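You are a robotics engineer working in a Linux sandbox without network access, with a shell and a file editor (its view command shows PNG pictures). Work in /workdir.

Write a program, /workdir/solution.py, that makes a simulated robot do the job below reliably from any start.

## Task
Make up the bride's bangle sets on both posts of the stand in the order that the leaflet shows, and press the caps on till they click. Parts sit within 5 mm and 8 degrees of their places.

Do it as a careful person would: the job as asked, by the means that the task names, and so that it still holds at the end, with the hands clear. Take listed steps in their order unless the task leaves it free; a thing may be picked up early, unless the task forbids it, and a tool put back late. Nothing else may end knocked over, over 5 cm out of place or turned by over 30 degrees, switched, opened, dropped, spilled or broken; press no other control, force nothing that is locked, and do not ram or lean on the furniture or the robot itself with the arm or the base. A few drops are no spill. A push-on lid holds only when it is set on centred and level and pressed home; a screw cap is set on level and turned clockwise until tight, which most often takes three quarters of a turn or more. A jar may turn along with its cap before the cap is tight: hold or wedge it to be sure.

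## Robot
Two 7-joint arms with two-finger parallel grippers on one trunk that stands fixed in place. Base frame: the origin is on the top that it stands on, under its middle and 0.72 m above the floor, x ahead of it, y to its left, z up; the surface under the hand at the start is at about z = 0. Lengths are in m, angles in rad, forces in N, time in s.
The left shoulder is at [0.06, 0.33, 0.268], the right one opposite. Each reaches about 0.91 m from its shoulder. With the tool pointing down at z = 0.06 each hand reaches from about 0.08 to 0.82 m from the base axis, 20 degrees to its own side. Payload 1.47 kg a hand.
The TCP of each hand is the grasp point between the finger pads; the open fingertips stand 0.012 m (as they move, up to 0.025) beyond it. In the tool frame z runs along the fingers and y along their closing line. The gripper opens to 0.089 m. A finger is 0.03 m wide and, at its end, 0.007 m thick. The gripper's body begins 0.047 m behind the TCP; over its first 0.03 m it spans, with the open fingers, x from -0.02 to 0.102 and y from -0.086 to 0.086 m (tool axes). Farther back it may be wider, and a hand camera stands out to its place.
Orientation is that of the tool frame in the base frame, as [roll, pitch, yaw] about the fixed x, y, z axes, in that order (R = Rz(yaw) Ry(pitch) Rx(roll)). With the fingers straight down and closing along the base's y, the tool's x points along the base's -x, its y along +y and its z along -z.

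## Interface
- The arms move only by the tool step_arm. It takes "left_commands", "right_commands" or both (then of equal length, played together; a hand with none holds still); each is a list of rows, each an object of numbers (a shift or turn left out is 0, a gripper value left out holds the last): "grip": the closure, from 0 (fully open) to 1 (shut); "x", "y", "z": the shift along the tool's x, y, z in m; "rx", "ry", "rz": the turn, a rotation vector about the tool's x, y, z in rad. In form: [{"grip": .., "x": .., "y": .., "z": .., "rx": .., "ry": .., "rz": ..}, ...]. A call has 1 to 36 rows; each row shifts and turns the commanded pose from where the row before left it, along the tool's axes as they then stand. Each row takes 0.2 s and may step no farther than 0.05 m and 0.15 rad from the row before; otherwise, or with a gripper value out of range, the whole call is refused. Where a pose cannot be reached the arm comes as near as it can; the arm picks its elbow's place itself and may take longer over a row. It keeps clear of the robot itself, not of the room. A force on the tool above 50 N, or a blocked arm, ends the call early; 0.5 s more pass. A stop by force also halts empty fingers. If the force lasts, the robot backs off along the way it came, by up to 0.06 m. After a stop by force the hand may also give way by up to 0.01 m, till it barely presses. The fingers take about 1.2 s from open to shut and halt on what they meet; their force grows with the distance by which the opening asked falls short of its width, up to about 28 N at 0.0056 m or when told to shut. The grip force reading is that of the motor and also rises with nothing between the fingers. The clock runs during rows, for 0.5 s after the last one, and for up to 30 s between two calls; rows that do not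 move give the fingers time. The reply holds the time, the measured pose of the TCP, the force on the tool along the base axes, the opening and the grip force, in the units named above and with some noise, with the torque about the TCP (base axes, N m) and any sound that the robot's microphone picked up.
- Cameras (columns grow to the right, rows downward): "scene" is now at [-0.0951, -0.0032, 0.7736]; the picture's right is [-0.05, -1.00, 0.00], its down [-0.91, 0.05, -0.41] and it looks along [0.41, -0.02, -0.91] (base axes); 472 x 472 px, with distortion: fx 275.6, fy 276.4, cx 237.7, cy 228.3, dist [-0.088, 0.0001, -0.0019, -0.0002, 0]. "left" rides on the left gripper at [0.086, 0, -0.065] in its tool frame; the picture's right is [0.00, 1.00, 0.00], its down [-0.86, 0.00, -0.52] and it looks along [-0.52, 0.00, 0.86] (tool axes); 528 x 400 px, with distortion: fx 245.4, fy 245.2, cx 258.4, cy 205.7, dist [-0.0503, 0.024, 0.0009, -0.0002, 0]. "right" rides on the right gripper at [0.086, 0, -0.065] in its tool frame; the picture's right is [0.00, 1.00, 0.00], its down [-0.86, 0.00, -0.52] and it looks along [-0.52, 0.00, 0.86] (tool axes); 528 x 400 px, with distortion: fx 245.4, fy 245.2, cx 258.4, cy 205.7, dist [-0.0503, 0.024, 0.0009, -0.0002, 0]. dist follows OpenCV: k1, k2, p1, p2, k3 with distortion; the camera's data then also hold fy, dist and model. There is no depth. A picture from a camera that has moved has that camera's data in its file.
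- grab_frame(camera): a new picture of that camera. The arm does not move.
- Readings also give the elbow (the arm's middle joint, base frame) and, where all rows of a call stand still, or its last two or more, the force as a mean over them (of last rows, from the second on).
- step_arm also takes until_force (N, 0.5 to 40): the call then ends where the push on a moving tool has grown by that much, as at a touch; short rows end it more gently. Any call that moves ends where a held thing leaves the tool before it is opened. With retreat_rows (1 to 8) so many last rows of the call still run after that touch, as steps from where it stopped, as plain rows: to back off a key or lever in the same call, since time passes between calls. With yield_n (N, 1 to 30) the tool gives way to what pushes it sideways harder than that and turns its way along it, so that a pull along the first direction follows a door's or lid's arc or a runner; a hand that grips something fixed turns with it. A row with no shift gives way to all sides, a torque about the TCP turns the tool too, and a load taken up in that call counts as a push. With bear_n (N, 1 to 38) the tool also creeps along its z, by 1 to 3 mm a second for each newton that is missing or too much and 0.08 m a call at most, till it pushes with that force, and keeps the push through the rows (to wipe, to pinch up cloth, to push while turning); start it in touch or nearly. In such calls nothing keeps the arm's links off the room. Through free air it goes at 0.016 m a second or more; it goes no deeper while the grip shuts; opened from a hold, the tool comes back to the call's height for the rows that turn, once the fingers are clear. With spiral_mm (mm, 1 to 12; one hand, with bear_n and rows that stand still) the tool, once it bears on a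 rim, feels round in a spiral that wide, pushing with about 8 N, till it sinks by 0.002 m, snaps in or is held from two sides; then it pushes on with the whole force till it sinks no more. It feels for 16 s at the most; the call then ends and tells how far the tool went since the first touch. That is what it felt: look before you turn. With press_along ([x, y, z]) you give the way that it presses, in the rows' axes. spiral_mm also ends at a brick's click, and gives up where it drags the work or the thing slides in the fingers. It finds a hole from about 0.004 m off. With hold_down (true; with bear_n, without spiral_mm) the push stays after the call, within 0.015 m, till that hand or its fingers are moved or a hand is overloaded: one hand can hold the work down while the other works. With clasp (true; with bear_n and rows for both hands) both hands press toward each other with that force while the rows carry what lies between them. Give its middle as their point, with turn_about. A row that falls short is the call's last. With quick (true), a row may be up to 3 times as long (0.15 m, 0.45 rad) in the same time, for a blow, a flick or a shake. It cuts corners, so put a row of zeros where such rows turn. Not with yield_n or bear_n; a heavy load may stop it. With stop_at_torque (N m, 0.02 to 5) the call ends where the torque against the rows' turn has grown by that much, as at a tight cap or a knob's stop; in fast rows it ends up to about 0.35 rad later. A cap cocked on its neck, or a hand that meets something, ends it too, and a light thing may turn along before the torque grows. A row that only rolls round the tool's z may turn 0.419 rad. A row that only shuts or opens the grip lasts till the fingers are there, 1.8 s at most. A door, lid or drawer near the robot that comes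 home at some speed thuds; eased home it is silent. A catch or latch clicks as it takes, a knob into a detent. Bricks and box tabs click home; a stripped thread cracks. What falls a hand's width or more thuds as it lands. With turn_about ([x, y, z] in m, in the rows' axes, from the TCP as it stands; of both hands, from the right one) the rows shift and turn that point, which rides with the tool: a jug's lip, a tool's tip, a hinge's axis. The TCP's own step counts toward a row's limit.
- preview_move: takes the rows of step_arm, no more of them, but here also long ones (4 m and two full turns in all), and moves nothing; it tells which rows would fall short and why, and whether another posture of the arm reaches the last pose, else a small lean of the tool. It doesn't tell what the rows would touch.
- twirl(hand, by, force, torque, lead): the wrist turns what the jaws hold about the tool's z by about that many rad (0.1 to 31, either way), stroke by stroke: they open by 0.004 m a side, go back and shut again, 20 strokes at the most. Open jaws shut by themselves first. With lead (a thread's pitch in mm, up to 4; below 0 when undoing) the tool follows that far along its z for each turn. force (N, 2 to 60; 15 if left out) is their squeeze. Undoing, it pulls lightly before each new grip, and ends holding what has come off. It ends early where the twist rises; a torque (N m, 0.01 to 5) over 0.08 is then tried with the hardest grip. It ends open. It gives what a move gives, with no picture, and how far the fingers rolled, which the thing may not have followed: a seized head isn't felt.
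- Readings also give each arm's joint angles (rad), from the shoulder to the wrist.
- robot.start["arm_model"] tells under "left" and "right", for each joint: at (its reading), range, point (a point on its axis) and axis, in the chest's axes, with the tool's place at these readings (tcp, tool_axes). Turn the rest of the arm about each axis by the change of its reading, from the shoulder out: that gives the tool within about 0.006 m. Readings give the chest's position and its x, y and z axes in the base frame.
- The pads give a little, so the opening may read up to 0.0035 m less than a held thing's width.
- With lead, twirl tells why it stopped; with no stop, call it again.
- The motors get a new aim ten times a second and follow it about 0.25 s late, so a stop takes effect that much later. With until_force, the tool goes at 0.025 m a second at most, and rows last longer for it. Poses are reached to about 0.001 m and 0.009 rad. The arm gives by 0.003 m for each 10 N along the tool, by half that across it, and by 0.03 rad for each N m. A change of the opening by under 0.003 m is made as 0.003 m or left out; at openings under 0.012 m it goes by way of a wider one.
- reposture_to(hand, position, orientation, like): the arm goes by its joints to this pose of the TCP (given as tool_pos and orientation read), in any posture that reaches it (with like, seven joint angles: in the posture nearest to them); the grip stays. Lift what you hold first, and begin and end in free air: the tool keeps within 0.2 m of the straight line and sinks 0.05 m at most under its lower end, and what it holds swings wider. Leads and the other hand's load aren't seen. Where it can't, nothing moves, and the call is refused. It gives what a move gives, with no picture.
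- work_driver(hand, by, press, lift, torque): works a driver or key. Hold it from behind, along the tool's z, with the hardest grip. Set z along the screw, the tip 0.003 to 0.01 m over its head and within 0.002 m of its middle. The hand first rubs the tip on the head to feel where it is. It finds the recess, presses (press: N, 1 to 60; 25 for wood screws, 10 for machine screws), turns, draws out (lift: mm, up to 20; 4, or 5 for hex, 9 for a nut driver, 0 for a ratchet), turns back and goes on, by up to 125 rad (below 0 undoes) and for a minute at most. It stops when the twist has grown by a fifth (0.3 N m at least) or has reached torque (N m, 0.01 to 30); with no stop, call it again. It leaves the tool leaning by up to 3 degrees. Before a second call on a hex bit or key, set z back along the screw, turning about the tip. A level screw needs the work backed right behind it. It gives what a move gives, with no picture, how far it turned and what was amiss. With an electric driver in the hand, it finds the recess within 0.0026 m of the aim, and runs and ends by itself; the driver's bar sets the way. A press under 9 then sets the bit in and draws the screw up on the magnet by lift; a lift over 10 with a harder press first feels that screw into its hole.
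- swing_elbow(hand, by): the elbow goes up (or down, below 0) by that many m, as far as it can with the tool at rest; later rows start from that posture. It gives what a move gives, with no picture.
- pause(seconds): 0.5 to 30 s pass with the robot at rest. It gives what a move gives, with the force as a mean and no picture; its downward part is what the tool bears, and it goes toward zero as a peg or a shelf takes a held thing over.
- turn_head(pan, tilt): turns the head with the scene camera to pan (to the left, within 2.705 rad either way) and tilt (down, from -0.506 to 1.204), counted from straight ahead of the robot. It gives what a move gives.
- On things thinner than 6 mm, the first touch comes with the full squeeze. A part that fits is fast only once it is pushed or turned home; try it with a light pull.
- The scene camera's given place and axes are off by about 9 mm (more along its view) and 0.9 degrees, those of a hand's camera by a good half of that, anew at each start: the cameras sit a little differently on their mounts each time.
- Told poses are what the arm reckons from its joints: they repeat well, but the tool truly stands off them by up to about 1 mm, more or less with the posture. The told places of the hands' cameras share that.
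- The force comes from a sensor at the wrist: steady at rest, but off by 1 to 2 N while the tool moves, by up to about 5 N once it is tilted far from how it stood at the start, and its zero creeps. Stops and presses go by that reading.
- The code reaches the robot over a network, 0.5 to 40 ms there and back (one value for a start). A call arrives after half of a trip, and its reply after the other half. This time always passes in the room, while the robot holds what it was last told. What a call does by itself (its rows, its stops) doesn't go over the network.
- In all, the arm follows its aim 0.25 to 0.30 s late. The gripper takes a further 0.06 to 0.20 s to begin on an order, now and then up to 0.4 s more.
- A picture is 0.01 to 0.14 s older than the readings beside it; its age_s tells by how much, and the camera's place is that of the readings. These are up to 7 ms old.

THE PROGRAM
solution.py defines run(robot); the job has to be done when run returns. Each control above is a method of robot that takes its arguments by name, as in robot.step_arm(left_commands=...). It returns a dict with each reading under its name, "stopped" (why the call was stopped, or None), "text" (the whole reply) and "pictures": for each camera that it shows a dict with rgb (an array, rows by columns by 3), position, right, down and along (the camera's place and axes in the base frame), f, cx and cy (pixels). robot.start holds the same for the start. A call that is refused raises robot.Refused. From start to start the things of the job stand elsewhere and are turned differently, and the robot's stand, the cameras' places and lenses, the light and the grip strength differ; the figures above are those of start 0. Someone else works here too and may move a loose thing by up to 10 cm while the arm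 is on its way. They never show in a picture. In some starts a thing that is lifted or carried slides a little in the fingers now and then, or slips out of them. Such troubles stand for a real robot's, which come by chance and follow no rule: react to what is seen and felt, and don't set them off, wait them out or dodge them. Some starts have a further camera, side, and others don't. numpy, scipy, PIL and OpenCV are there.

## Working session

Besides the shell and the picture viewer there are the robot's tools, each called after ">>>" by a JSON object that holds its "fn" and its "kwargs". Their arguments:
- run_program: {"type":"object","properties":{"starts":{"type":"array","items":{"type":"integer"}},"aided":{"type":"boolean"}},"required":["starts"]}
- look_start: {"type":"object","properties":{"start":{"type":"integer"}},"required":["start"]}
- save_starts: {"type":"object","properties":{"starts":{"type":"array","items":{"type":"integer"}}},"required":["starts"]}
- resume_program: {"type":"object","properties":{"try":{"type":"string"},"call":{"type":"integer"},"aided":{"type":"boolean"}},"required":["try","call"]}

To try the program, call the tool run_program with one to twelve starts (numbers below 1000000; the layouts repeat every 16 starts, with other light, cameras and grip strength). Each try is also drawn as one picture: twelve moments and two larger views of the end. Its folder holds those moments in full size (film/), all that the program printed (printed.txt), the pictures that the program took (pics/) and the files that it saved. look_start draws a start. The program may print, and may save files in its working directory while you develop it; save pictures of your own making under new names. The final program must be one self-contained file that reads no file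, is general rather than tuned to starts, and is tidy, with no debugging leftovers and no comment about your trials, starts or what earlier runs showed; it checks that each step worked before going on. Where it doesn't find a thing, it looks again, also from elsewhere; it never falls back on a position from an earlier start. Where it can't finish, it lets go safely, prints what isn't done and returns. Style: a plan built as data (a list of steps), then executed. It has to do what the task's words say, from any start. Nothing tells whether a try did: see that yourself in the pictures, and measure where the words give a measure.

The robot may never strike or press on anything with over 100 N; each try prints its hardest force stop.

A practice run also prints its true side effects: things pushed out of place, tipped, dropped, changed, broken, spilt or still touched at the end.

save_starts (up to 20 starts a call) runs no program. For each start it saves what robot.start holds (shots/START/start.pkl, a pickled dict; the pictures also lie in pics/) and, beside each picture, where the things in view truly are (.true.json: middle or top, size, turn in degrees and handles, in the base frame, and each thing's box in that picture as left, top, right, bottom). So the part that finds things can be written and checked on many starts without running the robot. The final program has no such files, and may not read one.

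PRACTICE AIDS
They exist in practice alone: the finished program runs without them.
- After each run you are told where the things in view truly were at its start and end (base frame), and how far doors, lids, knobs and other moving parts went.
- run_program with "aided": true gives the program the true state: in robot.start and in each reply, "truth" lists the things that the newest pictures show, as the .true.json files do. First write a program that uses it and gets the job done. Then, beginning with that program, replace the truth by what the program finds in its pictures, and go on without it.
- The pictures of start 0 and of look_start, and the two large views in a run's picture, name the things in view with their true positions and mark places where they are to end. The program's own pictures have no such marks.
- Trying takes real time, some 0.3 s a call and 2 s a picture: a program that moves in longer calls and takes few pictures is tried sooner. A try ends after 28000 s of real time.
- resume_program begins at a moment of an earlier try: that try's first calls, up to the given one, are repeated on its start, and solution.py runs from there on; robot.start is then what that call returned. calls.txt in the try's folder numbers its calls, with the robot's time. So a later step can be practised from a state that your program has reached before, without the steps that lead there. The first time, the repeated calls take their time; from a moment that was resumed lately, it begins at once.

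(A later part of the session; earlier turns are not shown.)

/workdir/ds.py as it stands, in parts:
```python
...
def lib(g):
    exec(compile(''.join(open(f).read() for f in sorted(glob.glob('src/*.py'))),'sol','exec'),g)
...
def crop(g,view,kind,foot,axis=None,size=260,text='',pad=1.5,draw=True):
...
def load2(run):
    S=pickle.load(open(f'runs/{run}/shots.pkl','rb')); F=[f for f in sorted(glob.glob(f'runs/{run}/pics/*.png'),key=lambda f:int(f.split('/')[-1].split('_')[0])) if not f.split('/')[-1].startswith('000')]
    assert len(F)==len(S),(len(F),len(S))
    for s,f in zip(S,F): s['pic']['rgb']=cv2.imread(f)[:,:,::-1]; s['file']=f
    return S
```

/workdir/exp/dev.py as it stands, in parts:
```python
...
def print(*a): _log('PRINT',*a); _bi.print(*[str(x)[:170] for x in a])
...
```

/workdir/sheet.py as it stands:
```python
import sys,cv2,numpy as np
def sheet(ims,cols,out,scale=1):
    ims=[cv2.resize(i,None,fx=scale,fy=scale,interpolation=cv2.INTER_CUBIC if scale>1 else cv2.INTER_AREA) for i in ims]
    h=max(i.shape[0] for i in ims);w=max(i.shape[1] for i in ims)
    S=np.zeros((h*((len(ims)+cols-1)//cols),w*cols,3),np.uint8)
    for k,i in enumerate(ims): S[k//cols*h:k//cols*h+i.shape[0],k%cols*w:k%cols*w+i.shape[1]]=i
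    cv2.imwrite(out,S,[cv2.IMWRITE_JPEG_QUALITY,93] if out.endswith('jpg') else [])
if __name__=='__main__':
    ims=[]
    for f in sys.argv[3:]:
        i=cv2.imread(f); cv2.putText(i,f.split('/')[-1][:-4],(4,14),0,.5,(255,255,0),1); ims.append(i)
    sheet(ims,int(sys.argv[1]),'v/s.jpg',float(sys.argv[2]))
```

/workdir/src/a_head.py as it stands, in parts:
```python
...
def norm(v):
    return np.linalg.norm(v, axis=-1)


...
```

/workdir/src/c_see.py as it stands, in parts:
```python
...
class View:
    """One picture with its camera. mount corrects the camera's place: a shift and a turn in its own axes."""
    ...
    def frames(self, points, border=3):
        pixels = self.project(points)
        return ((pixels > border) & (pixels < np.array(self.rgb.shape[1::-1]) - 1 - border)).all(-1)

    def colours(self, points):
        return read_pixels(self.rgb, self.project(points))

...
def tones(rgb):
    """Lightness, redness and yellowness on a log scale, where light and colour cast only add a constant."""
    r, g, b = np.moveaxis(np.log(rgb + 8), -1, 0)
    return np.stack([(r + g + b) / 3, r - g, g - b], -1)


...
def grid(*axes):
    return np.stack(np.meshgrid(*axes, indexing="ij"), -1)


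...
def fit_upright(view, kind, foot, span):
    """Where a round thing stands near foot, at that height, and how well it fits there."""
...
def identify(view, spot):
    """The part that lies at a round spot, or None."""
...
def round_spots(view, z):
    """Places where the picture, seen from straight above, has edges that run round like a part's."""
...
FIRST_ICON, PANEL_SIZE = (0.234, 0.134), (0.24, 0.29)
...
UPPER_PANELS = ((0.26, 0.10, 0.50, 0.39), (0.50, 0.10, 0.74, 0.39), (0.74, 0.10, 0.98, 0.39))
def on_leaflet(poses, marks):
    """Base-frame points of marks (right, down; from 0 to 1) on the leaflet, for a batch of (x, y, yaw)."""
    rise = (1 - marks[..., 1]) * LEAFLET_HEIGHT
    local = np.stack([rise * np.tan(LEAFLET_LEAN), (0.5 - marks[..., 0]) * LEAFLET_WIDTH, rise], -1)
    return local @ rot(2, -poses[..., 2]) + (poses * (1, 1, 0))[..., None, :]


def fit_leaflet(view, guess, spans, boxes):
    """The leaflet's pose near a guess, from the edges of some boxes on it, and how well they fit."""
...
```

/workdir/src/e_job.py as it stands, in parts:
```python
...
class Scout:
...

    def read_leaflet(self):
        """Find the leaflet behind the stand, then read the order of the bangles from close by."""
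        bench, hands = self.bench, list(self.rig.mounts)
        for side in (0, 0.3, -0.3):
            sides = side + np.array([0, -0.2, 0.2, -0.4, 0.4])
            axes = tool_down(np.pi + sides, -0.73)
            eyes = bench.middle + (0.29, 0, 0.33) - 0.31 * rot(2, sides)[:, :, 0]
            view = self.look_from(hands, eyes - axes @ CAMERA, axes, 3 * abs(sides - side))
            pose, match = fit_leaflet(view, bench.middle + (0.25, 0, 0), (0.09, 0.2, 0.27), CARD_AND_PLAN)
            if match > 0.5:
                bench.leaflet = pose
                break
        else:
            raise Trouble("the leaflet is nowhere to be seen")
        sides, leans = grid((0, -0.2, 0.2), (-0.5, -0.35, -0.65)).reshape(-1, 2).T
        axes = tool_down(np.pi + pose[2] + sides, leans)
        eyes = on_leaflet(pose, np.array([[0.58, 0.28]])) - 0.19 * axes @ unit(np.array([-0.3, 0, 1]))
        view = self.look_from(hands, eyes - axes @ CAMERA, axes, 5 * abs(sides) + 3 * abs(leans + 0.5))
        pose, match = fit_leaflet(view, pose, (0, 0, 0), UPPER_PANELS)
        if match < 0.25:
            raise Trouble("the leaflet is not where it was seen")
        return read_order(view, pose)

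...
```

>>> {"fn": "run_program", "kwargs": {"starts": [96,97,98,99,100,101,103,106,110,111]}}

```text
start 96: the program ran to its end; ended at 481 s after 353 calls; force stops 0; side effects: none; picture: runs/014_start96/film.png
truly, at the start (base frame, m): kara bangle middle [0.043, 0.159, 0.008], turned 144.0 degrees; kara bangle middle [0.267, -0.313, 0.008], turned 85.0 degrees; lac bangle middle [0.539, -0.297, 0.006], turned 116.0 degrees; lac bangle middle [0.351, 0.21, 0.006], turned -177.0 degrees; lac bangle middle [0.427, -0.279, 0.006], turned -123.0 degrees; lac bangle middle [0.413, 0.089, 0.006], turned 87.0 degrees; pearl bangle middle [0.17, -0.204, 0.006], turned 115.0 degrees; pearl bangle middle [0.17, 0.173, 0.006], turned 134.0 degrees; lac bangle middle [0.339, 0.428, 0.006], turned 96.0 degrees; kara bangle middle [0.335, 0.313, 0.008], turned -166.0 degrees; kara bangle middle [0.397, -0.139, 0.008], turned 31.0 degrees; post cap middle [0.146, 0.017, 0.013], turned 140.0 degrees; post cap middle [0.374, -0.029, 0.013], turned 0.0 degrees; candle middle [0.445, 0.545, 0.039], turned -180.0 degrees; candle middle [0.385, 0.545, 0.039], turned -180.0 degrees; leaflet middle [0.58, 0.001, 0.133], turned -96.0 degrees
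truly, at the end (base frame, m): kara bangle middle [0.275, 0.042, 0.028], turned 86.0 degrees; kara bangle middle [0.275, -0.073, 0.092], turned 130.0 degrees; lac bangle middle [0.275, -0.073, 0.078], turned -135.0 degrees; lac bangle middle [0.274, -0.073, 0.042], turned 169.0 degrees; lac bangle middle [0.275, 0.043, 0.054], turned -108.0 degrees; lac bangle middle [0.275, -0.073, 0.054], turned 88.0 degrees; pearl bangle middle [0.274, -0.073, 0.066], turned 146.0 degrees; pearl bangle middle [0.275, 0.044, 0.066], turned 89.0 degrees; lac bangle middle [0.275, 0.044, 0.078], turned 165.0 degrees; lac bangle middle [0.275, 0.044, 0.042], turned 97.0 degrees; kara bangle middle [0.274, 0.044, 0.092], turned 150.0 degrees; kara bangle middle [0.274, -0.073, 0.028], turned 88.0 degrees; post cap middle [0.275, 0.043, 0.116], turned 110.0 degrees; post cap middle [0.275, -0.073, 0.116], turned 45.0 degrees; bridal bangle stand middle [0.275, -0.015, 0.057], turned -90.0 degrees; leaflet middle [0.58, 0.001, 0.133], turned -96.0 degrees
The leaflet shows, from the bottom up: gold, red, green, pearl, red, gold
Both bangle sets are made up.

start 97: the program ran to its end; ended at 471 s after 359 calls; force stops 0; side effects: none; picture: runs/014_start97/film.png
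truly, at the start (base frame, m): kara bangle middle [0.172, 0.175, 0.008], turned 142.0 degrees; kara bangle middle [0.247, -0.182, 0.008], turned -58.0 degrees; lac bangle middle [0.521, -0.233, 0.006], turned 7.0 degrees; lac bangle middle [0.311, 0.293, 0.006], turned 108.0 degrees; lac bangle middle [0.413, -0.076, 0.006], turned 118.0 degrees; lac bangle middle [0.334, 0.452, 0.006], turned -20.0 degrees; pearl bangle middle [0.316, -0.386, 0.006], turned 167.0 degrees; pearl bangle middle [0.423, 0.153, 0.006], turned 168.0 degrees; lac bangle middle [0.214, -0.33, 0.006], turned -32.0 degrees; lac bangle middle [0.005, 0.216, 0.006], turned -90.0 degrees; kara bangle middle [0.409, 0.304, 0.008], turned -78.0 degrees; kara bangle middle [0.102, -0.076, 0.008], turned 47.0 degrees; post cap middle [0.416, 0.023, 0.013], turned 107.0 degrees; post cap middle [0.367, -0.181, 0.013], turned 150.0 degrees; bridal bangle stand middle [0.275, -0.015, 0.057], turned -90.0 degrees; leaflet middle [0.6, 0.073, 0.133], turned -85.0 degrees
truly, at the end (base frame, m): kara bangle middle [0.275, 0.042, 0.028], turned 109.0 degrees; kara bangle middle [0.274, -0.073, 0.028], turned -27.0 degrees; lac bangle middle [0.275, -0.074, 0.078], turned 98.0 degrees; lac bangle middle [0.275, 0.044, 0.042], turned 79.0 degrees; lac bangle middle [0.275, -0.073, 0.054], turned 132.0 degrees; lac bangle middle [0.275, 0.043, 0.054], turned -49.0 degrees; pearl bangle middle [0.276, 0.043, 0.066], turned -133.0 degrees; pearl bangle middle [0.275, -0.074, 0.066], turned 171.0 degrees; lac bangle middle [0.275, -0.072, 0.042], turned -75.0 degrees; lac bangle middle [0.276, 0.042, 0.078], turned -180.0 degrees; kara bangle middle [0.275, 0.044, 0.092], turned -153.0 degrees; kara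 bangle middle [0.275, -0.073, 0.092], turned 76.0 degrees; post cap middle [0.275, 0.043, 0.116], turned 78.0 degrees; post cap middle [0.275, -0.073, 0.116], turned 166.0 degrees; bridal bangle stand middle [0.275, -0.015, 0.057], turned -90.0 degrees; leaflet middle [0.6, 0.073, 0.133], turned -85.0 degrees
The leaflet shows, from the bottom up: gold, red, green, pearl, red, gold
thread bangle 5 (red) onto the left post: reposture_to was refused: it found no way there; nothing moved
thread bangle 5 (red) onto the left post: reposture_to was refused: it found no way there; nothing moved
Both bangle sets are made up.

start 98: the program ran to its end; ended at 658 s after 484 calls; force stops 0; side effects: none; picture: runs/014_start98/film.png
truly, at the start (base frame, m): kara bangle middle [0.247, 0.255, 0.008], turned -152.0 degrees; kara bangle middle [0.405, -0.007, 0.008], turned -113.0 degrees; lac bangle middle [0.341, -0.373, 0.006], turned 68.0 degrees; lac bangle middle [0.137, -0.002, 0.006], turned 118.0 degrees; lac bangle middle [0.239, 0.405, 0.006], turned 133.0 degrees; pearl bangle middle [0.14, -0.129, 0.006], turned 131.0 degrees; pearl bangle middle [0.429, 0.102, 0.006], turned 28.0 degrees; lac bangle middle [0.211, -0.324, 0.006], turned -64.0 degrees; lac bangle middle [0.049, 0.108, 0.006], turned -99.0 degrees; kara bangle middle [0.428, 0.206, 0.008], turned -156.0 degrees; kara bangle middle [0.331, -0.27, 0.008], turned 162.0 degrees; post cap middle [0.287, 0.151, 0.013], turned 170.0 degrees; post cap middle [0.414, -0.169, 0.013], turned 152.0 degrees; leaflet middle [0.612, -0.01, 0.133], turned -91.0 degrees; bridal bangle stand middle [0.275, -0.015, 0.057], turned -90.0 degrees; candle middle [0.385, 0.545, 0.039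], turned 180.0 degrees
truly, at the end (base frame, m): kara bangle middle [0.275, 0.041, 0.028], turned -163.0 degrees; kara bangle middle [0.274, -0.073, 0.028], turned -90.0 degrees; lac bangle middle [0.341, -0.373, 0.006], turned 68.0 degrees; lac bangle middle [0.275, -0.074, 0.042], turned 105.0 degrees; lac bangle middle [0.275, 0.043, 0.054], turned 163.0 degrees; lac bangle middle [0.274, -0.072, 0.054], turned 150.0 degrees; pearl bangle middle [0.14, -0.129, 0.006], turned 131.0 degrees; pearl bangle middle [0.275, -0.073, 0.066], turned 29.0 degrees; lac bangle middle [0.211, -0.324, 0.006], turned -64.0 degrees; lac bangle middle [0.274, 0.042, 0.042], turned -146.0 degrees; kara bangle middle [0.428, 0.206, 0.008], turned -156.0 degrees; kara bangle middle [0.331, -0.27, 0.008], turned 162.0 degrees; post cap middle [0.287, 0.151, 0.013], turned 170.0 degrees; post cap middle [0.414, -0.169, 0.013], turned 152.0 degrees; candle middle [0.385, 0.545, 0.039], turned 180.0 degrees; candle ferrule middle [0.29, 0.54, 0.017], turned 180.0 degrees
The leaflet shows, from the bottom up: gold, red, green, pearl, red, gold
thread bangle 3 (green) onto the right post: no clear route for the right arm
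thread bangle 3 (green) onto the left post: no clear route for the right arm
thread bangle 3 (green) onto the left post: the green part is not where it was seen
thread bangle 3 (green) onto the left post: no clear route for the right arm
thread bangle 3 (green) onto the left post: no clear route for the right arm
thread bangle 3 (green) onto the left post: no clear route for the right arm
thread bangle 3 (green) onto the left post: no clear route for the right arm
thread bangle 4 (pearl) onto the right post: the pearl part is not where it was seen
thread bangle 4 (pearl) onto the left post: no pearl part is to be seen
thread bangle 4 (pearl) onto the left post: the pearl part is not where it was seen
thread bangle 4 (pearl) onto the left post: no pearl part is to be seen
thread bangle 4 (pearl) onto the left post: the pearl part is not where it was seen
thread bangle 4 (pearl) onto the left post: no pearl part is to be seen
thread bangle 4 (pearl) onto the left post: no pearl part is to be seen
thread bangle 4 (pearl) onto the left post: no pearl part is to be seen
thread bangle 4 (pearl) onto the left post: no pearl part is to be seen
Not done: thread bangle 4 (pearl) onto the left post; thread bangle 5 (red) onto the right post; thread bangle 5 (red) onto the left post; thread bangle 6 (gold) onto the

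start 99: the program ran to its end; ended at 507 s after 383 calls; force stops 0; side effects: none; picture: runs/014_start99/film.png
truly, at the start (base frame, m): kara bangle middle [0.015, 0.181, 0.008], turned -51.0 degrees; kara bangle middle [0.22, -0.391, 0.008], turned 7.0 degrees; lac bangle middle [0.434, -0.215, 0.006], turned 95.0 degrees; lac bangle middle [0.443, 0.337, 0.006], turned 86.0 degrees; lac bangle middle [0.331, -0.382, 0.006], turned -89.0 degrees; lac bangle middle [0.218, 0.291, 0.006], turned -111.0 degrees; pearl bangle middle [0.11, -0.202, 0.006], turned -5.0 degrees; pearl bangle middle [0.404, 0.104, 0.006], turned 176.0 degrees; lac bangle middle [0.314, -0.185, 0.006], turned -121.0 degrees; lac bangle middle [0.232, 0.172, 0.006], turned 26.0 degrees; kara bangle middle [0.553, 0.261, 0.008], turned -45.0 degrees; kara bangle middle [0.212, -0.194, 0.008], turned 2.0 degrees; post cap middle [0.342, 0.21, 0.013], turned 90.0 degrees; post cap middle [0.135, 0.031, 0.013], turned -118.0 degrees; candle middle [0.445, 0.545, 0.039], turned 180.0 degrees; candle middle [0.385, 0.545, 0.039], turned 180.0 degrees
truly, at the end (base frame, m): kara bangle middle [0.275, 0.043, 0.092], turned -143.0 degrees; kara bangle middle [0.275, -0.073, 0.092], turned 82.0 degrees; lac bangle middle [0.275, -0.073, 0.078], turned 109.0 degrees; lac bangle middle [0.274, 0.043, 0.078], turned 41.0 degrees; lac bangle middle [0.276, -0.073, 0.054], turned -29.0 degrees; lac bangle middle [0.276, 0.043, 0.054], turned -80.0 degrees; pearl bangle middle [0.275, 0.043, 0.066], turned -65.0 degrees; pearl bangle middle [0.275, -0.073, 0.066], turned 177.0 degrees; lac bangle middle [0.276, -0.073, 0.042], turned -44.0 degrees; lac bangle middle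 [0.277, 0.043, 0.042], turned 24.0 degrees; kara bangle middle [0.276, 0.042, 0.028], turned -134.0 degrees; kara bangle middle [0.275, -0.073, 0.028], turned 6.0 degrees; post cap middle [0.275, 0.043, 0.116], turned 30.0 degrees; post cap middle [0.275, -0.073, 0.116], turned -121.0 degrees; bridal bangle stand middle [0.275, -0.015, 0.057], turned -90.0 degrees; leaflet middle [0.616, -0.029, 0.133], turned -90.0 degrees
The leaflet shows, from the bottom up: gold, red, green, pearl, red, gold
thread bangle 1 (gold) onto the left post: reposture_to was refused: it found no way there; nothing moved
thread bangle 4 (pearl) onto the right post: reposture_to was refused: it found no way there; nothing moved
thread bangle 4 (pearl) onto the left post: reposture_to was refused: it found no way there; nothing moved
thread bangle 4 (pearl) onto the left post: reposture_to was refused: it found no way there; nothing moved
thread bangle 6 (gold) onto the left post: reposture_to was refused: it found no way there; nothing moved
Both bangle sets are made up.

start 100: the program ran to its end; ended at 450 s after 344 calls; force stops 0; side effects: none; picture: runs/014_start100/film.png
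truly, at the start (base frame, m): kara bangle middle [0.376, 0.196, 0.008], turned -178.0 degrees; kara bangle middle [0.252, -0.367, 0.008], turned -88.0 degrees; lac bangle middle [0.285, -0.506, 0.006], turned 90.0 degrees; lac bangle middle [0.442, -0.169, 0.006], turned 0.0 degrees; lac bangle middle [0.563, -0.35, 0.006], turned 5.0 degrees; lac bangle middle [0.216, 0.132, 0.006], turned 56.0 degrees; pearl bangle middle [0.157, -0.487, 0.006], turned 155.0 degrees; pearl bangle middle [0.412, 0.025, 0.006], turned -2.0 degrees; lac bangle middle [0.411, -0.323, 0.006], turned -43.0 degrees; lac bangle middle [0.344, 0.326, 0.006], turned -38.0 degrees; kara bangle middle [0.083, 0.147, 0.008], turned 27.0 degrees; kara bangle middle [0.088, -0.138, 0.008], turned -21.0 degrees; post cap middle [0.443, 0.114, 0.013], turned 84.0 degrees; post cap middle [0.418, -0.443, 0.013], turned 174.0 degrees; bridal bangle stand middle [0.275, -0.115, 0.057], turned -90.0 degrees; leaflet middle [0.616, -0.05, 0.133], turned -91.0 degrees
truly, at the end (base frame, m): kara bangle middle [0.275, -0.057, 0.028], turned 147.0 degrees; kara bangle middle [0.275, -0.173, 0.092], turned -28.0 degrees; lac bangle middle [0.275, -0.172, 0.078], turned -165.0 degrees; lac bangle middle [0.275, -0.173, 0.042], turned -15.0 degrees; lac bangle middle [0.276, -0.057, 0.054], turned 110.0 degrees; lac bangle middle [0.274, -0.174, 0.054], turned 12.0 degrees; pearl bangle middle [0.276, -0.056, 0.066], turned -101.0 degrees; pearl bangle middle [0.275, -0.173, 0.066], turned -16.0 degrees; lac bangle middle [0.275, -0.057, 0.042], turned 0.0 degrees; lac bangle middle [0.275, -0.057, 0.078], turned -39.0 degrees; kara bangle middle [0.275, -0.057, 0.092], turned -3.0 degrees; kara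 bangle middle [0.274, -0.173, 0.028], turned 8.0 degrees; post cap middle [0.275, -0.057, 0.116], turned 69.0 degrees; post cap middle [0.275, -0.173, 0.116], turned -156.0 degrees; bridal bangle stand middle [0.275, -0.115, 0.057], turned -90.0 degrees; leaflet middle [0.616, -0.05, 0.133], turned -91.0 degrees
The leaflet shows, from the bottom up: gold, red, green, pearl, red, gold
Both bangle sets are made up.

start 101: the program ran to its end; ended at 457 s after 355 calls; force stops 0; side effects: none; picture: runs/014_start101/film.png
truly, at the start (base frame, m): kara bangle middle [0.1, 0.097, 0.008], turned 82.0 degrees; kara bangle middle [0.453, -0.093, 0.008], turned 118.0 degrees; lac bangle middle [0.298, -0.414, 0.006], turned -165.0 degrees; lac bangle middle [0.33, 0.209, 0.006], turned -52.0 degrees; lac bangle middle [0.453, -0.37, 0.006], turned 102.0 degrees; lac bangle middle [0.449, 0.202, 0.006], turned -21.0 degrees; pearl bangle middle [0.298, -0.303, 0.006], turned 165.0 degrees; pearl bangle middle [0.361, 0.069, 0.006], turned 39.0 degrees; lac bangle middle [0.176, -0.194, 0.006], turned -3.0 degrees; lac bangle middle [0.171, 0.265, 0.006], turned -155.0 degrees; kara bangle middle [0.223, 0.068, 0.008], turned -17.0 degrees; kara bangle middle [0.255, -0.571, 0.008], turned -80.0 degrees; post cap middle [0.109, -0.092, 0.013], turned 179.0 degrees; post cap middle [0.187, -0.422, 0.013], turned -127.0 degrees; leaflet middle [0.613, -0.111, 0.133], turned -90.0 degrees; bridal bangle stand middle [0.275, -0.115, 0.057], turned -90.0 degrees
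truly, at the end (base frame, m): kara bangle middle [0.275, -0.173, 0.092], turned 82.0 degrees; kara bangle middle [0.275, -0.174, 0.028], turned 77.0 degrees; lac bangle middle [0.275, -0.173, 0.078], turned -90.0 degrees; lac bangle middle [0.275, -0.057, 0.042], turned -83.0 degrees; lac bangle middle [0.274, -0.172, 0.054], turned 148.0 degrees; lac bangle middle [0.275, -0.057, 0.054], turned -35.0 degrees; pearl bangle middle [0.275, -0.173, 0.066], turned -179.0 degrees; pearl bangle middle [0.275, -0.057, 0.066], turned 25.0 degrees; lac bangle middle [0.275, -0.173, 0.042], turned 56.0 degrees; lac bangle middle [0.276, -0.057, 0.078], turned -96.0 degrees; kara bangle middle [0.275, -0.057, 0.028], turned -53.0 degrees; kara bangle middle [0.275, -0.057, 0.092], turned -5.0 degrees; post cap middle [0.275, -0.173, 0.116], turned -166.0 degrees; post cap middle [0.275, -0.057, 0.116], turned -52.0 degrees; bridal bangle stand middle [0.275, -0.115, 0.057], turned -90.0 degrees; leaflet middle [0.613, -0.111, 0.133], turned -90.0 degrees
The leaflet shows, from the bottom up: gold, red, green, pearl, red, gold
thread bangle 5 (red) onto the left post: reposture_to was refused: it found no way there; nothing moved
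thread bangle 5 (red) onto the left post: reposture_to was refused: it found no way there; nothing moved
thread bangle 5 (red) onto the left post: reposture_to was refused: it found no way there; nothing moved
Both bangle sets are made up.

start 103: the program ran to its end; ended at 407 s after 310 calls; force stops 0; side effects: none; picture: runs/014_start103/film.png
truly, at the start (base frame, m): kara bangle middle [0.13, -0.632, 0.008], turned -48.0 degrees; kara bangle middle [0.265, -0.862, 0.008], turned -53.0 degrees; lac bangle middle [0.213, -0.983, 0.006], turned -49.0 degrees; lac bangle middle [0.206, -0.278, 0.006], turned -48.0 degrees; lac bangle middle [0.436, -0.84, 0.006], turned 55.0 degrees; lac bangle middle [0.275, -0.391, 0.006], turned 107.0 degrees; pearl bangle middle [0.409, -0.658, 0.006], turned -48.0 degrees; pearl bangle middle [0.447, -0.337, 0.006], turned -3.0 degrees; lac bangle middle [0.484, -0.991, 0.006], turned 134.0 degrees; lac bangle middle [0.318, -0.142, 0.006], turned 175.0 degrees; kara bangle middle [0.386, -0.486, 0.008], turned -168.0 degrees; kara bangle middle [0.043, -0.951, 0.008], turned -160.0 degrees; post cap middle [0.499, -0.246, 0.013], turned -50.0 degrees; post cap middle [0.134, -0.807, 0.013], turned 172.0 degrees; candle middle [0.385, -0.055, 0.039], turned 180.0 degrees; candle middle [0.385, 0.005, 0.039], turned 180.0 degrees
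truly, at the end (base frame, m): kara bangle middle [0.274, -0.672, 0.028], turned -19.0 degrees; kara bangle middle [0.274, -0.673, 0.092], turned -9.0 degrees; lac bangle middle [0.274, -0.673, 0.042], turned -50.0 degrees; lac bangle middle [0.275, -0.558, 0.042], turned -121.0 degrees; lac bangle middle [0.274, -0.672, 0.054], turned 9.0 degrees; lac bangle middle [0.275, -0.557, 0.054], turned 48.0 degrees; pearl bangle middle [0.274, -0.673, 0.066], turned -34.0 degrees; pearl bangle middle [0.275, -0.557, 0.066], turned -77.0 degrees; lac bangle middle [0.275, -0.672, 0.078], turned -167.0 degrees; lac bangle middle [0.274, -0.557, 0.078], turned 176.0 degrees; kara bangle middle [0.274, -0.558, 0.028], turned 161.0 degrees; kara bangle middle [0.274, -0.558, 0.092], turned -116.0 degrees; post cap middle [0.275, -0.557, 0.116], turned -110.0 degrees; post cap middle [0.275, -0.673, 0.116], turned -143.0 degrees; bridal bangle stand middle [0.275, -0.615, 0.057], turned -90.0 degrees; leaflet middle [0.613, -0.607, 0.133], turned -94.0 degrees
The leaflet shows, from the bottom up: gold, red, green, pearl, red, gold
Both bangle sets are made up.

start 106: the program ran to its end; ended at 854 s after 617 calls; force stops 0; side effects: none; picture: runs/014_start106/film.png
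truly, at the start (base frame, m): kara bangle middle [0.05, 0.134, 0.008], turned 80.0 degrees; kara bangle middle [0.178, -0.12, 0.008], turned -30.0 degrees; lac bangle middle [0.292, -0.132, 0.006], turned -115.0 degrees; lac bangle middle [0.323, 0.351, 0.006], turned -62.0 degrees; lac bangle middle [0.27, -0.36, 0.006], turned 117.0 degrees; lac bangle middle [0.443, 0.49, 0.006], turned 50.0 degrees; pearl bangle middle [0.415, -0.11, 0.006], turned 128.0 degrees; pearl bangle middle [0.388, 0.234, 0.006], turned 46.0 degrees; lac bangle middle [0.402, -0.01, 0.006], turned 166.0 degrees; lac bangle middle [0.079, 0.497, 0.006], turned -112.0 degrees; kara bangle middle [0.393, 0.096, 0.008], turned 137.0 degrees; kara bangle middle [0.296, -0.229, 0.008], turned -70.0 degrees; post cap middle [0.152, 0.06, 0.013], turned 102.0 degrees; post cap middle [0.056, -0.203, 0.013], turned 44.0 degrees; bridal bangle stand middle [0.275, 0.085, 0.057], turned -90.0 degrees; leaflet middle [0.631, 0.036, 0.133], turned -90.0 degrees
truly, at the end (base frame, m): kara bangle middle [0.275, 0.142, 0.028], turned 32.0 degrees; kara bangle middle [0.275, 0.027, 0.068], turned 0.0 degrees; lac bangle middle [0.275, 0.027, 0.082], turned -101.0 degrees; lac bangle middle [0.275, 0.144, 0.042], turned -122.0 degrees; lac bangle middle [0.275, 0.027, 0.054], turned 179.0 degrees; lac bangle middle [0.275, 0.143, 0.054], turned -26.0 degrees; pearl bangle middle [0.415, -0.11, 0.006], turned 128.0 degrees; pearl bangle middle [0.388, 0.234, 0.006], turned 46.0 degrees; lac bangle middle [0.276, 0.026, 0.042], turned -178.0 degrees; lac bangle middle [0.275, 0.144, 0.082], turned 173.0 degrees; kara bangle middle [0.274, 0.026, 0.028], turned -176.0 degrees; kara bangle middle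 [0.275, 0.142, 0.068], turned -69.0 degrees; post cap middle [0.152, 0.06, 0.013], turned 102.0 degrees; post cap middle [0.056, -0.203, 0.013], turned 44.0 degrees; leaflet middle [0.631, 0.036, 0.133], turned -90.0 degrees; bridal bangle stand middle [0.275, 0.085, 0.057], turned -90.0 degrees
The leaflet shows, from the bottom up: gold, red, green, gold, red, gold
Not all parts are in sight yet; they will be looked for again in their turn.
thread bangle 6 (gold) onto the right post: no gold part is to be seen
thread bangle 6 (gold) onto the right post: no gold part is to be seen
thread bangle 6 (gold) onto the right post: no gold part is to be seen
thread bangle 6 (gold) onto the right post: no gold part is to be seen
thread bangle 6 (gold) onto the right post: no gold part is to be seen
thread bangle 6 (gold) onto the right post: no gold part is to be seen
thread bangle 6 (gold) onto the right post: no gold part is to be seen
thread bangle 6 (gold) onto the right post: no gold part is to be seen
Not done: thread bangle 6 (gold) onto the right post; thread bangle 6 (gold) onto the left post; press a cap onto the right post; press a cap onto the left post

start 110: the program ran to its end; ended at 461 s after 346 calls; force stops 0; side effects: none; picture: runs/014_start110/film.png
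truly, at the start (base frame, m): kara bangle middle [0.094, 0.499, 0.008], turned -178.0 degrees; kara bangle middle [0.231, -0.283, 0.008], turned -28.0 degrees; lac bangle middle [0.471, -0.182, 0.006], turned -161.0 degrees; lac bangle middle [0.148, 0.203, 0.006], turned 111.0 degrees; lac bangle middle [0.425, -0.303, 0.006], turned 173.0 degrees; lac bangle middle [0.388, 0.364, 0.006], turned -175.0 degrees; pearl bangle middle [0.131, 0.114, 0.006], turned 179.0 degrees; pearl bangle middle [0.184, 0.345, 0.006], turned -170.0 degrees; lac bangle middle [0.418, -0.017, 0.006], turned 139.0 degrees; lac bangle middle [0.226, 0.44, 0.006], turned -94.0 degrees; kara bangle middle [0.402, 0.181, 0.008], turned -111.0 degrees; post cap middle [0.1, 0.005, 0.013], turned -29.0 degrees; post cap middle [0.216, -0.144, 0.013], turned 62.0 degrees; candle middle [0.385, 0.645, 0.039], turned 180.0 degrees; candle middle [0.445, 0.645, 0.039], turned 180.0 degrees; candle middle [0.385, 0.705, 0.039], turned 180.0 degrees
truly, at the end (base frame, m): kara bangle middle [0.275, 0.143, 0.092], turned 107.0 degrees; kara bangle middle [0.275, 0.028, 0.092], turned -14.0 degrees; lac bangle middle [0.274, 0.027, 0.078], turned -131.0 degrees; lac bangle middle [0.275, 0.143, 0.042], turned 98.0 degrees; lac bangle middle [0.274, 0.143, 0.054], turned -126.0 degrees; lac bangle middle [0.275, 0.027, 0.054], turned 126.0 degrees; pearl bangle middle [0.275, 0.027, 0.066], turned 134.0 degrees; pearl bangle middle [0.276, 0.144, 0.066], turned -125.0 degrees; lac bangle middle [0.275, 0.027, 0.042], turned 167.0 degrees; lac bangle middle [0.276, 0.143, 0.078], turned -170.0 degrees; kara bangle middle [0.275, 0.026, 0.028], turned -98.0 degrees; kara bangle middle [0.276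, 0.143, 0.028], turned -56.0 degrees; post cap middle [0.275, 0.027, 0.116], turned -14.0 degrees; post cap middle [0.275, 0.143, 0.116], turned 62.0 degrees; bridal bangle stand middle [0.275, 0.085, 0.057], turned -90.0 degrees; leaflet middle [0.614, 0.1, 0.133], turned -85.0 degrees
The leaflet shows, from the bottom up: gold, red, green, pearl, red, gold
thread bangle 4 (pearl) onto the left post: reposture_to was refused: it found no way there; nothing moved
Both bangle sets are made up.

start 111: the program ran to its end; ended at 419 s after 317 calls; force stops 0; side effects: none; picture: runs/014_start111/film.png
truly, at the start (base frame, m): kara bangle middle [0.281, -0.28, 0.008], turned 143.0 degrees; kara bangle middle [0.232, -0.756, 0.008], turned -108.0 degrees; lac bangle middle [0.388, -0.552, 0.006], turned -172.0 degrees; lac bangle middle [0.319, -0.159, 0.006], turned -141.0 degrees; lac bangle middle [0.373, -0.441, 0.006], turned -67.0 degrees; lac bangle middle [0.055, -0.105, 0.006], turned 135.0 degrees; pearl bangle middle [0.352, -0.674, 0.006], turned 160.0 degrees; pearl bangle middle [0.219, -0.136, 0.006], turned -87.0 degrees; lac bangle middle [0.122, -0.828, 0.006], turned -92.0 degrees; lac bangle middle [0.232, 0.005, 0.006], turned -74.0 degrees; kara bangle middle [0.04, -0.441, 0.008], turned 80.0 degrees; kara bangle middle [0.417, -0.844, 0.008], turned -161.0 degrees; post cap middle [0.067, -0.214, 0.013], turned 116.0 degrees; post cap middle [0.1, -0.612, 0.013], turned -8.0 degrees; candle middle [0.335, 0.095, 0.039], turned 180.0 degrees; candle middle [0.395, 0.095, 0.039], turned 180.0 degrees
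truly, at the end (base frame, m): kara bangle middle [0.226, -0.407, 0.028], turned 80.0 degrees; kara bangle middle [0.224, -0.522, 0.092], turned -48.0 degrees; lac bangle middle [0.225, -0.524, 0.042], turned -128.0 degrees; lac bangle middle [0.226, -0.407, 0.042], turned -169.0 degrees; lac bangle middle [0.226, -0.524, 0.054], turned -68.0 degrees; lac bangle middle [0.226, -0.407, 0.054], turned 150.0 degrees; pearl bangle middle [0.225, -0.522, 0.066], turned 176.0 degrees; pearl bangle middle [0.226, -0.407, 0.066], turned -147.0 degrees; lac bangle middle [0.225, -0.523, 0.078], turned 14.0 degrees; lac bangle middle [0.226, -0.407, 0.078], turned -28.0 degrees; kara bangle middle [0.225, -0.524, 0.028], turned 123.0 degrees; kara bangle middle [0.226, -0.407, 0.092], turned -72.0 degrees; post cap middle [0.225, -0.407, 0.116], turned 26.0 degrees; post cap middle [0.225, -0.523, 0.116], turned 64.0 degrees; bridal bangle stand middle [0.225, -0.465, 0.057], turned -90.0 degrees; leaflet middle [0.56, -0.399, 0.133], turned -95.0 degrees
The leaflet shows, from the bottom up: gold, red, green, pearl, red, gold
Both bangle sets are made up.
```

```bash
cd /workdir; grep -H REPOSTURE runs/014_*/log.txt | grep -F "()" | sed 's/runs.014_//; s/.log.txt//; s/  */ /g' | cut -c1-230; grep -n -E "PRINT|choose_grasp|look_for_parts \{" runs/014_start98/log.txt | sed 's/  */ /g' | cut -c1-140 | sed -n 8,62p
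```

```text
start101: 336.5 373 REPOSTURE left () [ 0.4 -0.38 0. 1.98 0. 1.54 -0. ] [ 0.64 -0.45 -0.48 1.98 -0.2 1.57 0.2 ] [ 0.55 -0.42 -0.34 1.98 -0.14 1.56 0.14] [ 1.58 0.52 -0.25 1.53 0.14 1.1 1.83] reposture_to was refused: it found no w
start101: 336.5 374 REPOSTURE left () [ 0.55 -0.42 -0.34 1.98 -0.14 1.56 0.14] [ 1.08 -0.6 -0.75 1.96 -0.39 1.64 0.4 ] [ 0.55 -0.42 -0.34 1.98 -0.14 1.56 0.14] [ 1.58 0.52 -0.25 1.53 0.14 1.1 1.83] reposture_to was refused: it fou
start101: 336.5 375 REPOSTURE left () [ 0.55 -0.42 -0.34 1.98 -0.14 1.56 0.14] [ 1.4 -0.81 -0.85 1.94 -0.59 1.77 0.6 ] [ 0.55 -0.42 -0.34 1.98 -0.14 1.56 0.14] [ 1.58 0.52 -0.25 1.53 0.14 1.1 1.83] reposture_to was refused: it fou
start110: 267.6 304 REPOSTURE right () [0.86 0.11 0.1 2.07 0.08 1.14 0.4 ] [ 1.14 0.95 0.53 0.89 -0.43 1.39 1.55] [ 1.09 0.74 0.4 1.18 -0.29 1.33 1.26] [ 0.38 -0.4 -0.29 1.98 -0.11 1.55 0.12] reposture_to was refused: it found no 
start97: 321.1 356 REPOSTURE right () [ 1.08 0.02 0.33 2.16 -0.14 1.15 -1.28] [ 1.45 0.33 0.24 1.81 -0.09 1.01 -2.45] [ 1.1 0.1 0.38 2.07 -0.14 1.12 -1.57] [-0.85 -0.4 -0.27 1.99 -0.1 1.54 0.11] reposture_to was refused: it found 
start97: 330.6 364 REPOSTURE right () [ 1.1 0.1 0.38 2.08 -0.13 1.11 -1.57] [ 1.08 0.4 0.68 1.81 -0.29 1.03 -2.32] [ 1.1 0.33 0.59 1.87 -0.25 1.06 -2.13] [-2.52 -0.95 0.46 2.22 0.38 1.8 -0.55] reposture_to was refused: it found no
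start99: 110.4 116 REPOSTURE right () [ 1.25 -0.2 0.28 2.2 0.06 1.14 -0.6 ] [ 1.38 0.22 0.3 1.96 -0.08 0.96 -0.38] [ 1.26 0.01 0.34 2.08 -0.01 1.05 -0.49] [-0.85 -0.4 -0.27 1.98 -0.1 1.55 0.11] reposture_to was refused: it found n
start99: 257.9 284 REPOSTURE left () [ 0.74 0.01 -0.02 1.82 -0.09 1.32 1.14] [ 1.73 0.28 -0.27 1.89 0.09 0.99 2.47] [ 1.41 0.21 -0.13 1.87 0.03 1.07 2.14] [ 0.31 -0.4 -0.23 1.98 -0.09 1.54 0.09] reposture_to was refused: it found 
start99: 298.6 326 REPOSTURE left () [ 0.65 -0.18 0.12 1.97 0.02 1.27 1.54] [ 1.32 0.27 0.17 1.89 -0.05 0.98 2.57] [ 1.04 0.16 0.28 1.91 -0.05 1.06 2.31] [ 0.39 -0.38 0. 1.98 0. 1.54 -0.01] reposture_to was refused: it found no wa
start99: 303.7 331 REPOSTURE left () [ 1.39 0.21 -0.18 1.74 -0.1 1.04 2.9 ] [ 2.17 0.36 -0.76 1.88 0.29 1.01 2.85] [ 1.92 0.3 -0.56 1.86 0.17 1.01 2.88] [ 0.39 -0.38 0. 1.98 0. 1.54 -0.01] reposture_to was refused: it found no way
start99: 412.2 458 REPOSTURE right () [ 1.15 -0.16 0.25 2.34 -0.1 1.03 -0.17] [ 0.97 0.28 0.74 1.96 -0.23 0.98 -0.27] [ 1.22 0.06 0.34 2.15 -0.16 1.01 -0.22] [-0.85 -0.4 -0.27 1.99 -0.1 1.55 0.1 ] reposture_to was refused: it foun
50: 92.5 107 look_for_parts {'green': 2, 'gold': 3, 'cap': 2, 'pearl': 2, 'red': 4} 509
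59: 113.6 135 choose_grasp red [ 0.1361 -0.0017 0. ] 0 ('left', 0.0, 1.2)
61: 120.3 141 look_for_parts {'green': 2, 'cap': 2, 'gold': 2, 'pearl': 2, 'red': 4} 505
70: 140.8 166 choose_grasp red [0.0487 0.1105 0. ] 1 ('right', 0.0, 0.1)
72: 151.0 176 look_for_parts {'green': 2, 'cap': 2, 'gold': 2, 'pearl': 2, 'red': 3} 504
81: 172.8 203 choose_grasp green [ 0.096 -0.4313 0. ] 0 ('right', -0.4, 3.2)
82: 174.4 204 PRINT thread bangle 3 (green) onto the right post: no clear route for the right arm
83: 174.4 205 choose_grasp green [0.2382 0.4078 0. ] 0 ('right', 0.2, 0.9)
85: 181.5 213 look_for_parts {'green': 2, 'cap': 2, 'gold': 2, 'pearl': 2, 'red': 2} 479
94: 205.8 245 choose_grasp green [ 0.096 -0.4313 0. ] 1 ('right', -0.4, 3.4)
95: 207.3 246 PRINT thread bangle 3 (green) onto the left post: no clear route for the right arm
96: 207.3 247 choose_grasp green [ 0.096 -0.4313 0. ] 1 ('right', -0.55, 3.3)
98: 211.8 251 look_for_parts {'cap': 2, 'gold': 2, 'pearl': 2, 'green': 1, 'red': 2} 476
99: 211.8 251 PRINT thread bangle 3 (green) onto the left post: the green part is not where it was seen
101: 214.7 255 look_for_parts {'cap': 2, 'gold': 2, 'pearl': 2, 'red': 2, 'green': 1} 800
102: 214.7 255 choose_grasp green [ 0.0964 -0.4322 0. ] 1 ('right', -0.4, 3.4)
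103: 216.4 257 PRINT thread bangle 3 (green) onto the left post: no clear route for the right arm
104: 216.4 257 choose_grasp green [ 0.0964 -0.4322 0. ] 1 ('right', -0.4, 3.6)
105: 218.2 258 PRINT thread bangle 3 (green) onto the left post: no clear route for the right arm
106: 218.2 259 choose_grasp green [ 0.0964 -0.4322 0. ] 1 ('right', -0.4, 4.9)
107: 219.9 260 PRINT thread bangle 3 (green) onto the left post: no clear route for the right arm
108: 219.9 261 choose_grasp green [ 0.0964 -0.4322 0. ] 1 ('right', -0.4, 4.8)
109: 221.6 262 PRINT thread bangle 3 (green) onto the left post: no clear route for the right arm
110: 221.6 263 choose_grasp green [ 0.0964 -0.4322 0. ] 1 ('right', -0.4, 4.8)
112: 225.8 267 look_for_parts {'cap': 2, 'gold': 2, 'pearl': 2, 'red': 2, 'green': 1} 788
121: 247.8 292 choose_grasp pearl [ 0.1417 -0.1307 0. ] 0 ('left', 0.0, 0.2)
123: 257.6 301 look_for_parts {'cap': 2, 'gold': 2, 'pearl': 1, 'green': 1, 'red': 2} 756
124: 257.6 301 PRINT thread bangle 4 (pearl) onto the right post: the pearl part is not where it was seen
125: 257.6 301 choose_grasp pearl [0.4292 0.1028 0. ] 0 ('right', 0.0, 0.1)
127: 267.6 309 look_for_parts {'cap': 2, 'gold': 2, 'pearl': 1, 'green': 1, 'red': 2} 925
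137: 292.1 339 look_for_parts {'cap': 2, 'gold': 2, 'green': 1, 'red': 2} 753
139: 296.2 343 look_for_parts {'cap': 2, 'gold': 2, 'green': 1, 'red': 2} 579
141: 300.9 348 look_for_parts {'cap': 2, 'gold': 2, 'green': 1, 'red': 2} 464
143: 304.9 352 look_for_parts {'cap': 2, 'gold': 2, 'green': 1, 'red': 2} 385
145: 310.9 358 look_for_parts {'cap': 2, 'gold': 2, 'green': 1, 'red': 2} 322
147: 314.6 362 look_for_parts {'cap': 2, 'gold': 2, 'green': 1, 'red': 2} 281
149: 322.3 369 look_for_parts {'cap': 2, 'gold': 2, 'green': 1, 'red': 2} 257
151: 325.6 373 look_for_parts {'cap': 2, 'gold': 2, 'green': 1, 'red': 2} 247
153: 329.7 377 look_for_parts {'cap': 2, 'gold': 2, 'green': 1, 'red': 2} 236
155: 334.6 382 look_for_parts {'cap': 2, 'gold': 2, 'green': 1, 'red': 2} 228
157: 340.1 387 look_for_parts {'cap': 2, 'gold': 2, 'green': 1, 'red': 2} 226
159: 346.7 393 look_for_parts {'cap': 2, 'gold': 2, 'green': 1, 'red': 2} 225
160: 346.7 393 PRINT thread bangle 4 (pearl) onto the left post: no pearl part is to be seen
162: 351.3 398 look_for_parts {'cap': 2, 'gold': 2, 'green': 1, 'red': 2} 804
164: 355.1 404 look_for_parts {'cap': 2, 'gold': 1, 'green': 1, 'red': 2, 'pearl': 1} 634
165: 355.1 404 choose_grasp pearl [ 0.3291 -0.264 0. ] 1 ('right', 0.0, 0.2)
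167: 358.9 408 look_for_parts {'cap': 2, 'gold': 2, 'green': 1, 'red': 2} 626
168: 358.9 408 PRINT thread bangle 4 (pearl) onto the left post: the pearl part is not where it was seen
170: 361.2 411 look_for_parts {'cap': 2, 'gold': 2, 'green': 1, 'red': 2} 804
172: 364.1 415 look_for_parts {'cap': 2, 'gold': 2, 'green': 1, 'red': 2} 632
174: 368.4 420 look_for_parts {'cap': 2, 'gold': 2, 'green': 1, 'red': 2} 477
176: 372.6 424 look_for_parts {'cap': 2, 'gold': 2, 'green': 1, 'red': 2} 384
178: 376.0 428 look_for_parts {'cap': 2, 'gold': 2, 'green': 1, 'red': 2} 343
180: 378.5 431 look_for_parts {'cap': 2, 'gold': 2, 'green': 1, 'red': 2} 313
182: 382.2 435 look_for_parts {'cap': 2, 'gold': 2, 'green': 1, 'red': 2} 282
```

```bash
cd /workdir && cat > t9.py <<'E'
from ds import *
import re,sys,glob
lib(globals()); ims=[]
for run in [r.split('/')[1] for p in sys.argv[1:] for r in sorted(glob.glob('runs/'+p+'*'))]:
  S=load2(run); s=[s for s in S if 'read_leaflet' in s['tag']][-1]
  v=View(s['pic'],s['mount']); pose,m=fit_leaflet(v,s['leaflet'],(0,0,0),UPPER_PANELS)
  M=grid(np.linspace(.08,.5,110),np.linspace(.1,1,380))[...,::-1]
  im=v.colours(on_leaflet(pose,M.reshape(-1,2))).reshape(110,380,3)[...,::-1].astype(np.uint8).copy(); cv2.putText(im,run,(2,12),0,.42,(255,0,0)); ims.append(im)
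  patch = grid(*[np.linspace(-0.022, 0.022, 15)] * 2).reshape(-1, 2); o=[]
  for panel in range(1, 7):
        middle = np.add(FIRST_ICON, np.multiply(PANEL_SIZE, (panel % 4, panel // 4)))
        icon, paper = (tones(v.colours(on_leaflet(pose, middle + patch - (left, 0)))) for left in (0, 0.1))
        c=(icon-np.median(paper,0))[:,1:]; o.append(np.median(c[norm(c)>=np.quantile(norm(c),.6)],0))
  print(run,'%.2f'%m,*o)
ims+=[ims[0]*0]*(-len(ims)%4)
cv2.imwrite('v/s.jpg',np.vstack([np.hstack(ims[i:i+4]) for i in range(0,len(ims),4)]))
E
python3 t9.py 011 013 014
```

```text
011_start15 0.52 [0.32 0.45] [ 0.42 -0.01] [-0.2   0.17] [0.05 0.07] [0.43 0.01] [0.33 0.44]
011_start4 0.45 [0.29 0.51] [0.44 0.02] [-0.17  0.2 ] [0.05 0.08] [0.46 0.03] [0.34 0.48]
011_start46 0.46 [0.28 0.42] [0.28 0.01] [-0.15  0.08] [0.03 0.07] [ 0.31 -0.01] [0.31 0.36]
011_start9 0.54 [0.29 0.5 ] [0.47 0.02] [-0.24  0.22] [0.04 0.08] [0.51 0.  ] [0.34 0.48]
013_start1 0.50 [0.3  0.48] [0.46 0.01] [-0.2   0.16] [0.05 0.08] [0.51 0.01] [0.33 0.47]
013_start11 0.49 [0.31 0.46] [0.4  0.06] [-0.18  0.17] [0.05 0.08] [0.42 0.02] [0.33 0.46]
013_start6 0.46 [0.28 0.5 ] [ 0.49 -0.01] [-0.2   0.14] [0.06 0.15] [0.45 0.02] [0.33 0.48]
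013_start9 0.49 [0.29 0.49] [0.46 0.02] [-0.28  0.24] [0.03 0.08] [ 0.47 -0.  ] [0.34 0.5 ]
014_start100 0.45 [0.29 0.33] [ 0.24 -0.  ] [-0.12  0.07] [0.04 0.06] [ 0.26 -0.  ] [0.29 0.31]
014_start101 0.45 [0.26 0.43] [ 0.33 -0.01] [-0.18  0.11] [0.03 0.06] [ 0.36 -0.01] [0.33 0.39]
014_start103 0.51 [0.33 0.45] [ 0.42 -0.  ] [-0.13  0.14] [0.06 0.08] [0.47 0.01] [0.35 0.41]
014_start106 0.45 [0.3  0.42] [0.31 0.03] [-0.13  0.11] [0.09 0.18] [0.34 0.  ] [0.31 0.38]
014_start110 0.51 [0.31 0.5 ] [0.47 0.02] [-0.23  0.17] [0.05 0.08] [0.49 0.01] [0.35 0.5 ]
014_start111 0.45 [0.29 0.39] [0.29 0.01] [-0.14  0.1 ] [0.04 0.07] [0.31 0.01] [0.32 0.35]
014_start96 0.51 [0.32 0.5 ] [0.46 0.03] [-0.19  0.19] [0.05 0.08] [0.52 0.03] [0.35 0.48]
014_start97 0.46 [0.28 0.48] [0.36 0.01] [-0.16  0.13] [0.04 0.07] [0.43 0.02] [0.31 0.43]
014_start98 0.47 [0.31 0.41] [0.36 0.01] [-0.15  0.12] [0.05 0.08] [ 0.41 -0.01] [0.34 0.42]
014_start99 0.46 [0.27 0.46] [0.38 0.01] [-0.16  0.14] [0.04 0.07] [0.43 0.01] [0.32 0.43]
```

View /workdir/v/s.jpg

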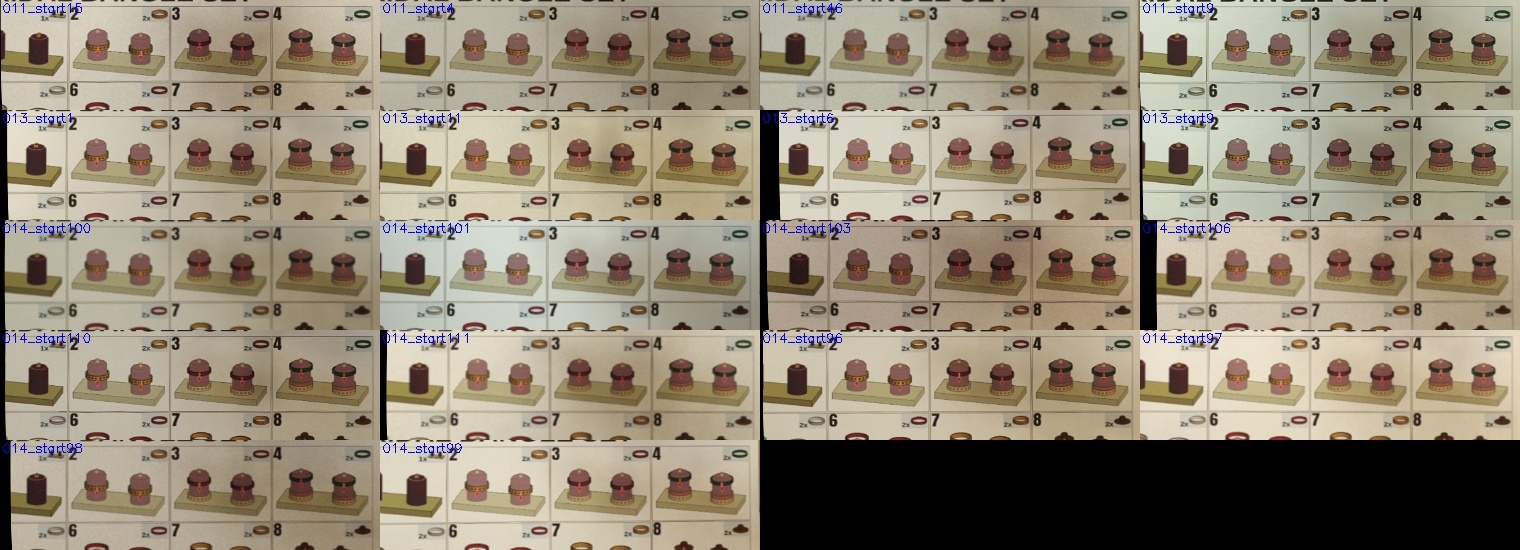

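```bash
cd /workdir && cat > t10.py <<'E'
from ds import *
lib(globals()); ims=[]
S=load2('014_start98')
for P,lim in((np.array([.14,-.129,0]),14),(np.array([.331,-.27,0]),18),(np.array([.096,-.432,0]),21)):
 for i,s in enumerate(S):
  if s['tag'][-1]=='look_for_parts' and len(ims)<lim:
    v=View(s['pic'],s['mount'])
    if not v.frames(P,25) or norm((v.eye-P)[:2])>.3 or (lim==18 and i<58) or (lim==21 and i<38): continue
    sp=round_spots(v,0.); d=norm(sp-P).min() if len(sp) else 9
    f,m=fit_upright(v,'pearl',P,.007); p=identify(v,P)
    ims.append(crop(globals(),v,'pearl',f,size=200,text='%d%s %s %.2f %s'%(i,s['hand'][0],d<.01,m,p and p.kind),draw=False,pad=1.8))
ims+=[ims[0]*0]*(-len(ims)%7)
cv2.imwrite('v/s.jpg',np.vstack([np.hstack(ims[i:i+7]) for i in range(0,len(ims),7)]))
E
python3 t10.py
```

```text
(no output)
```

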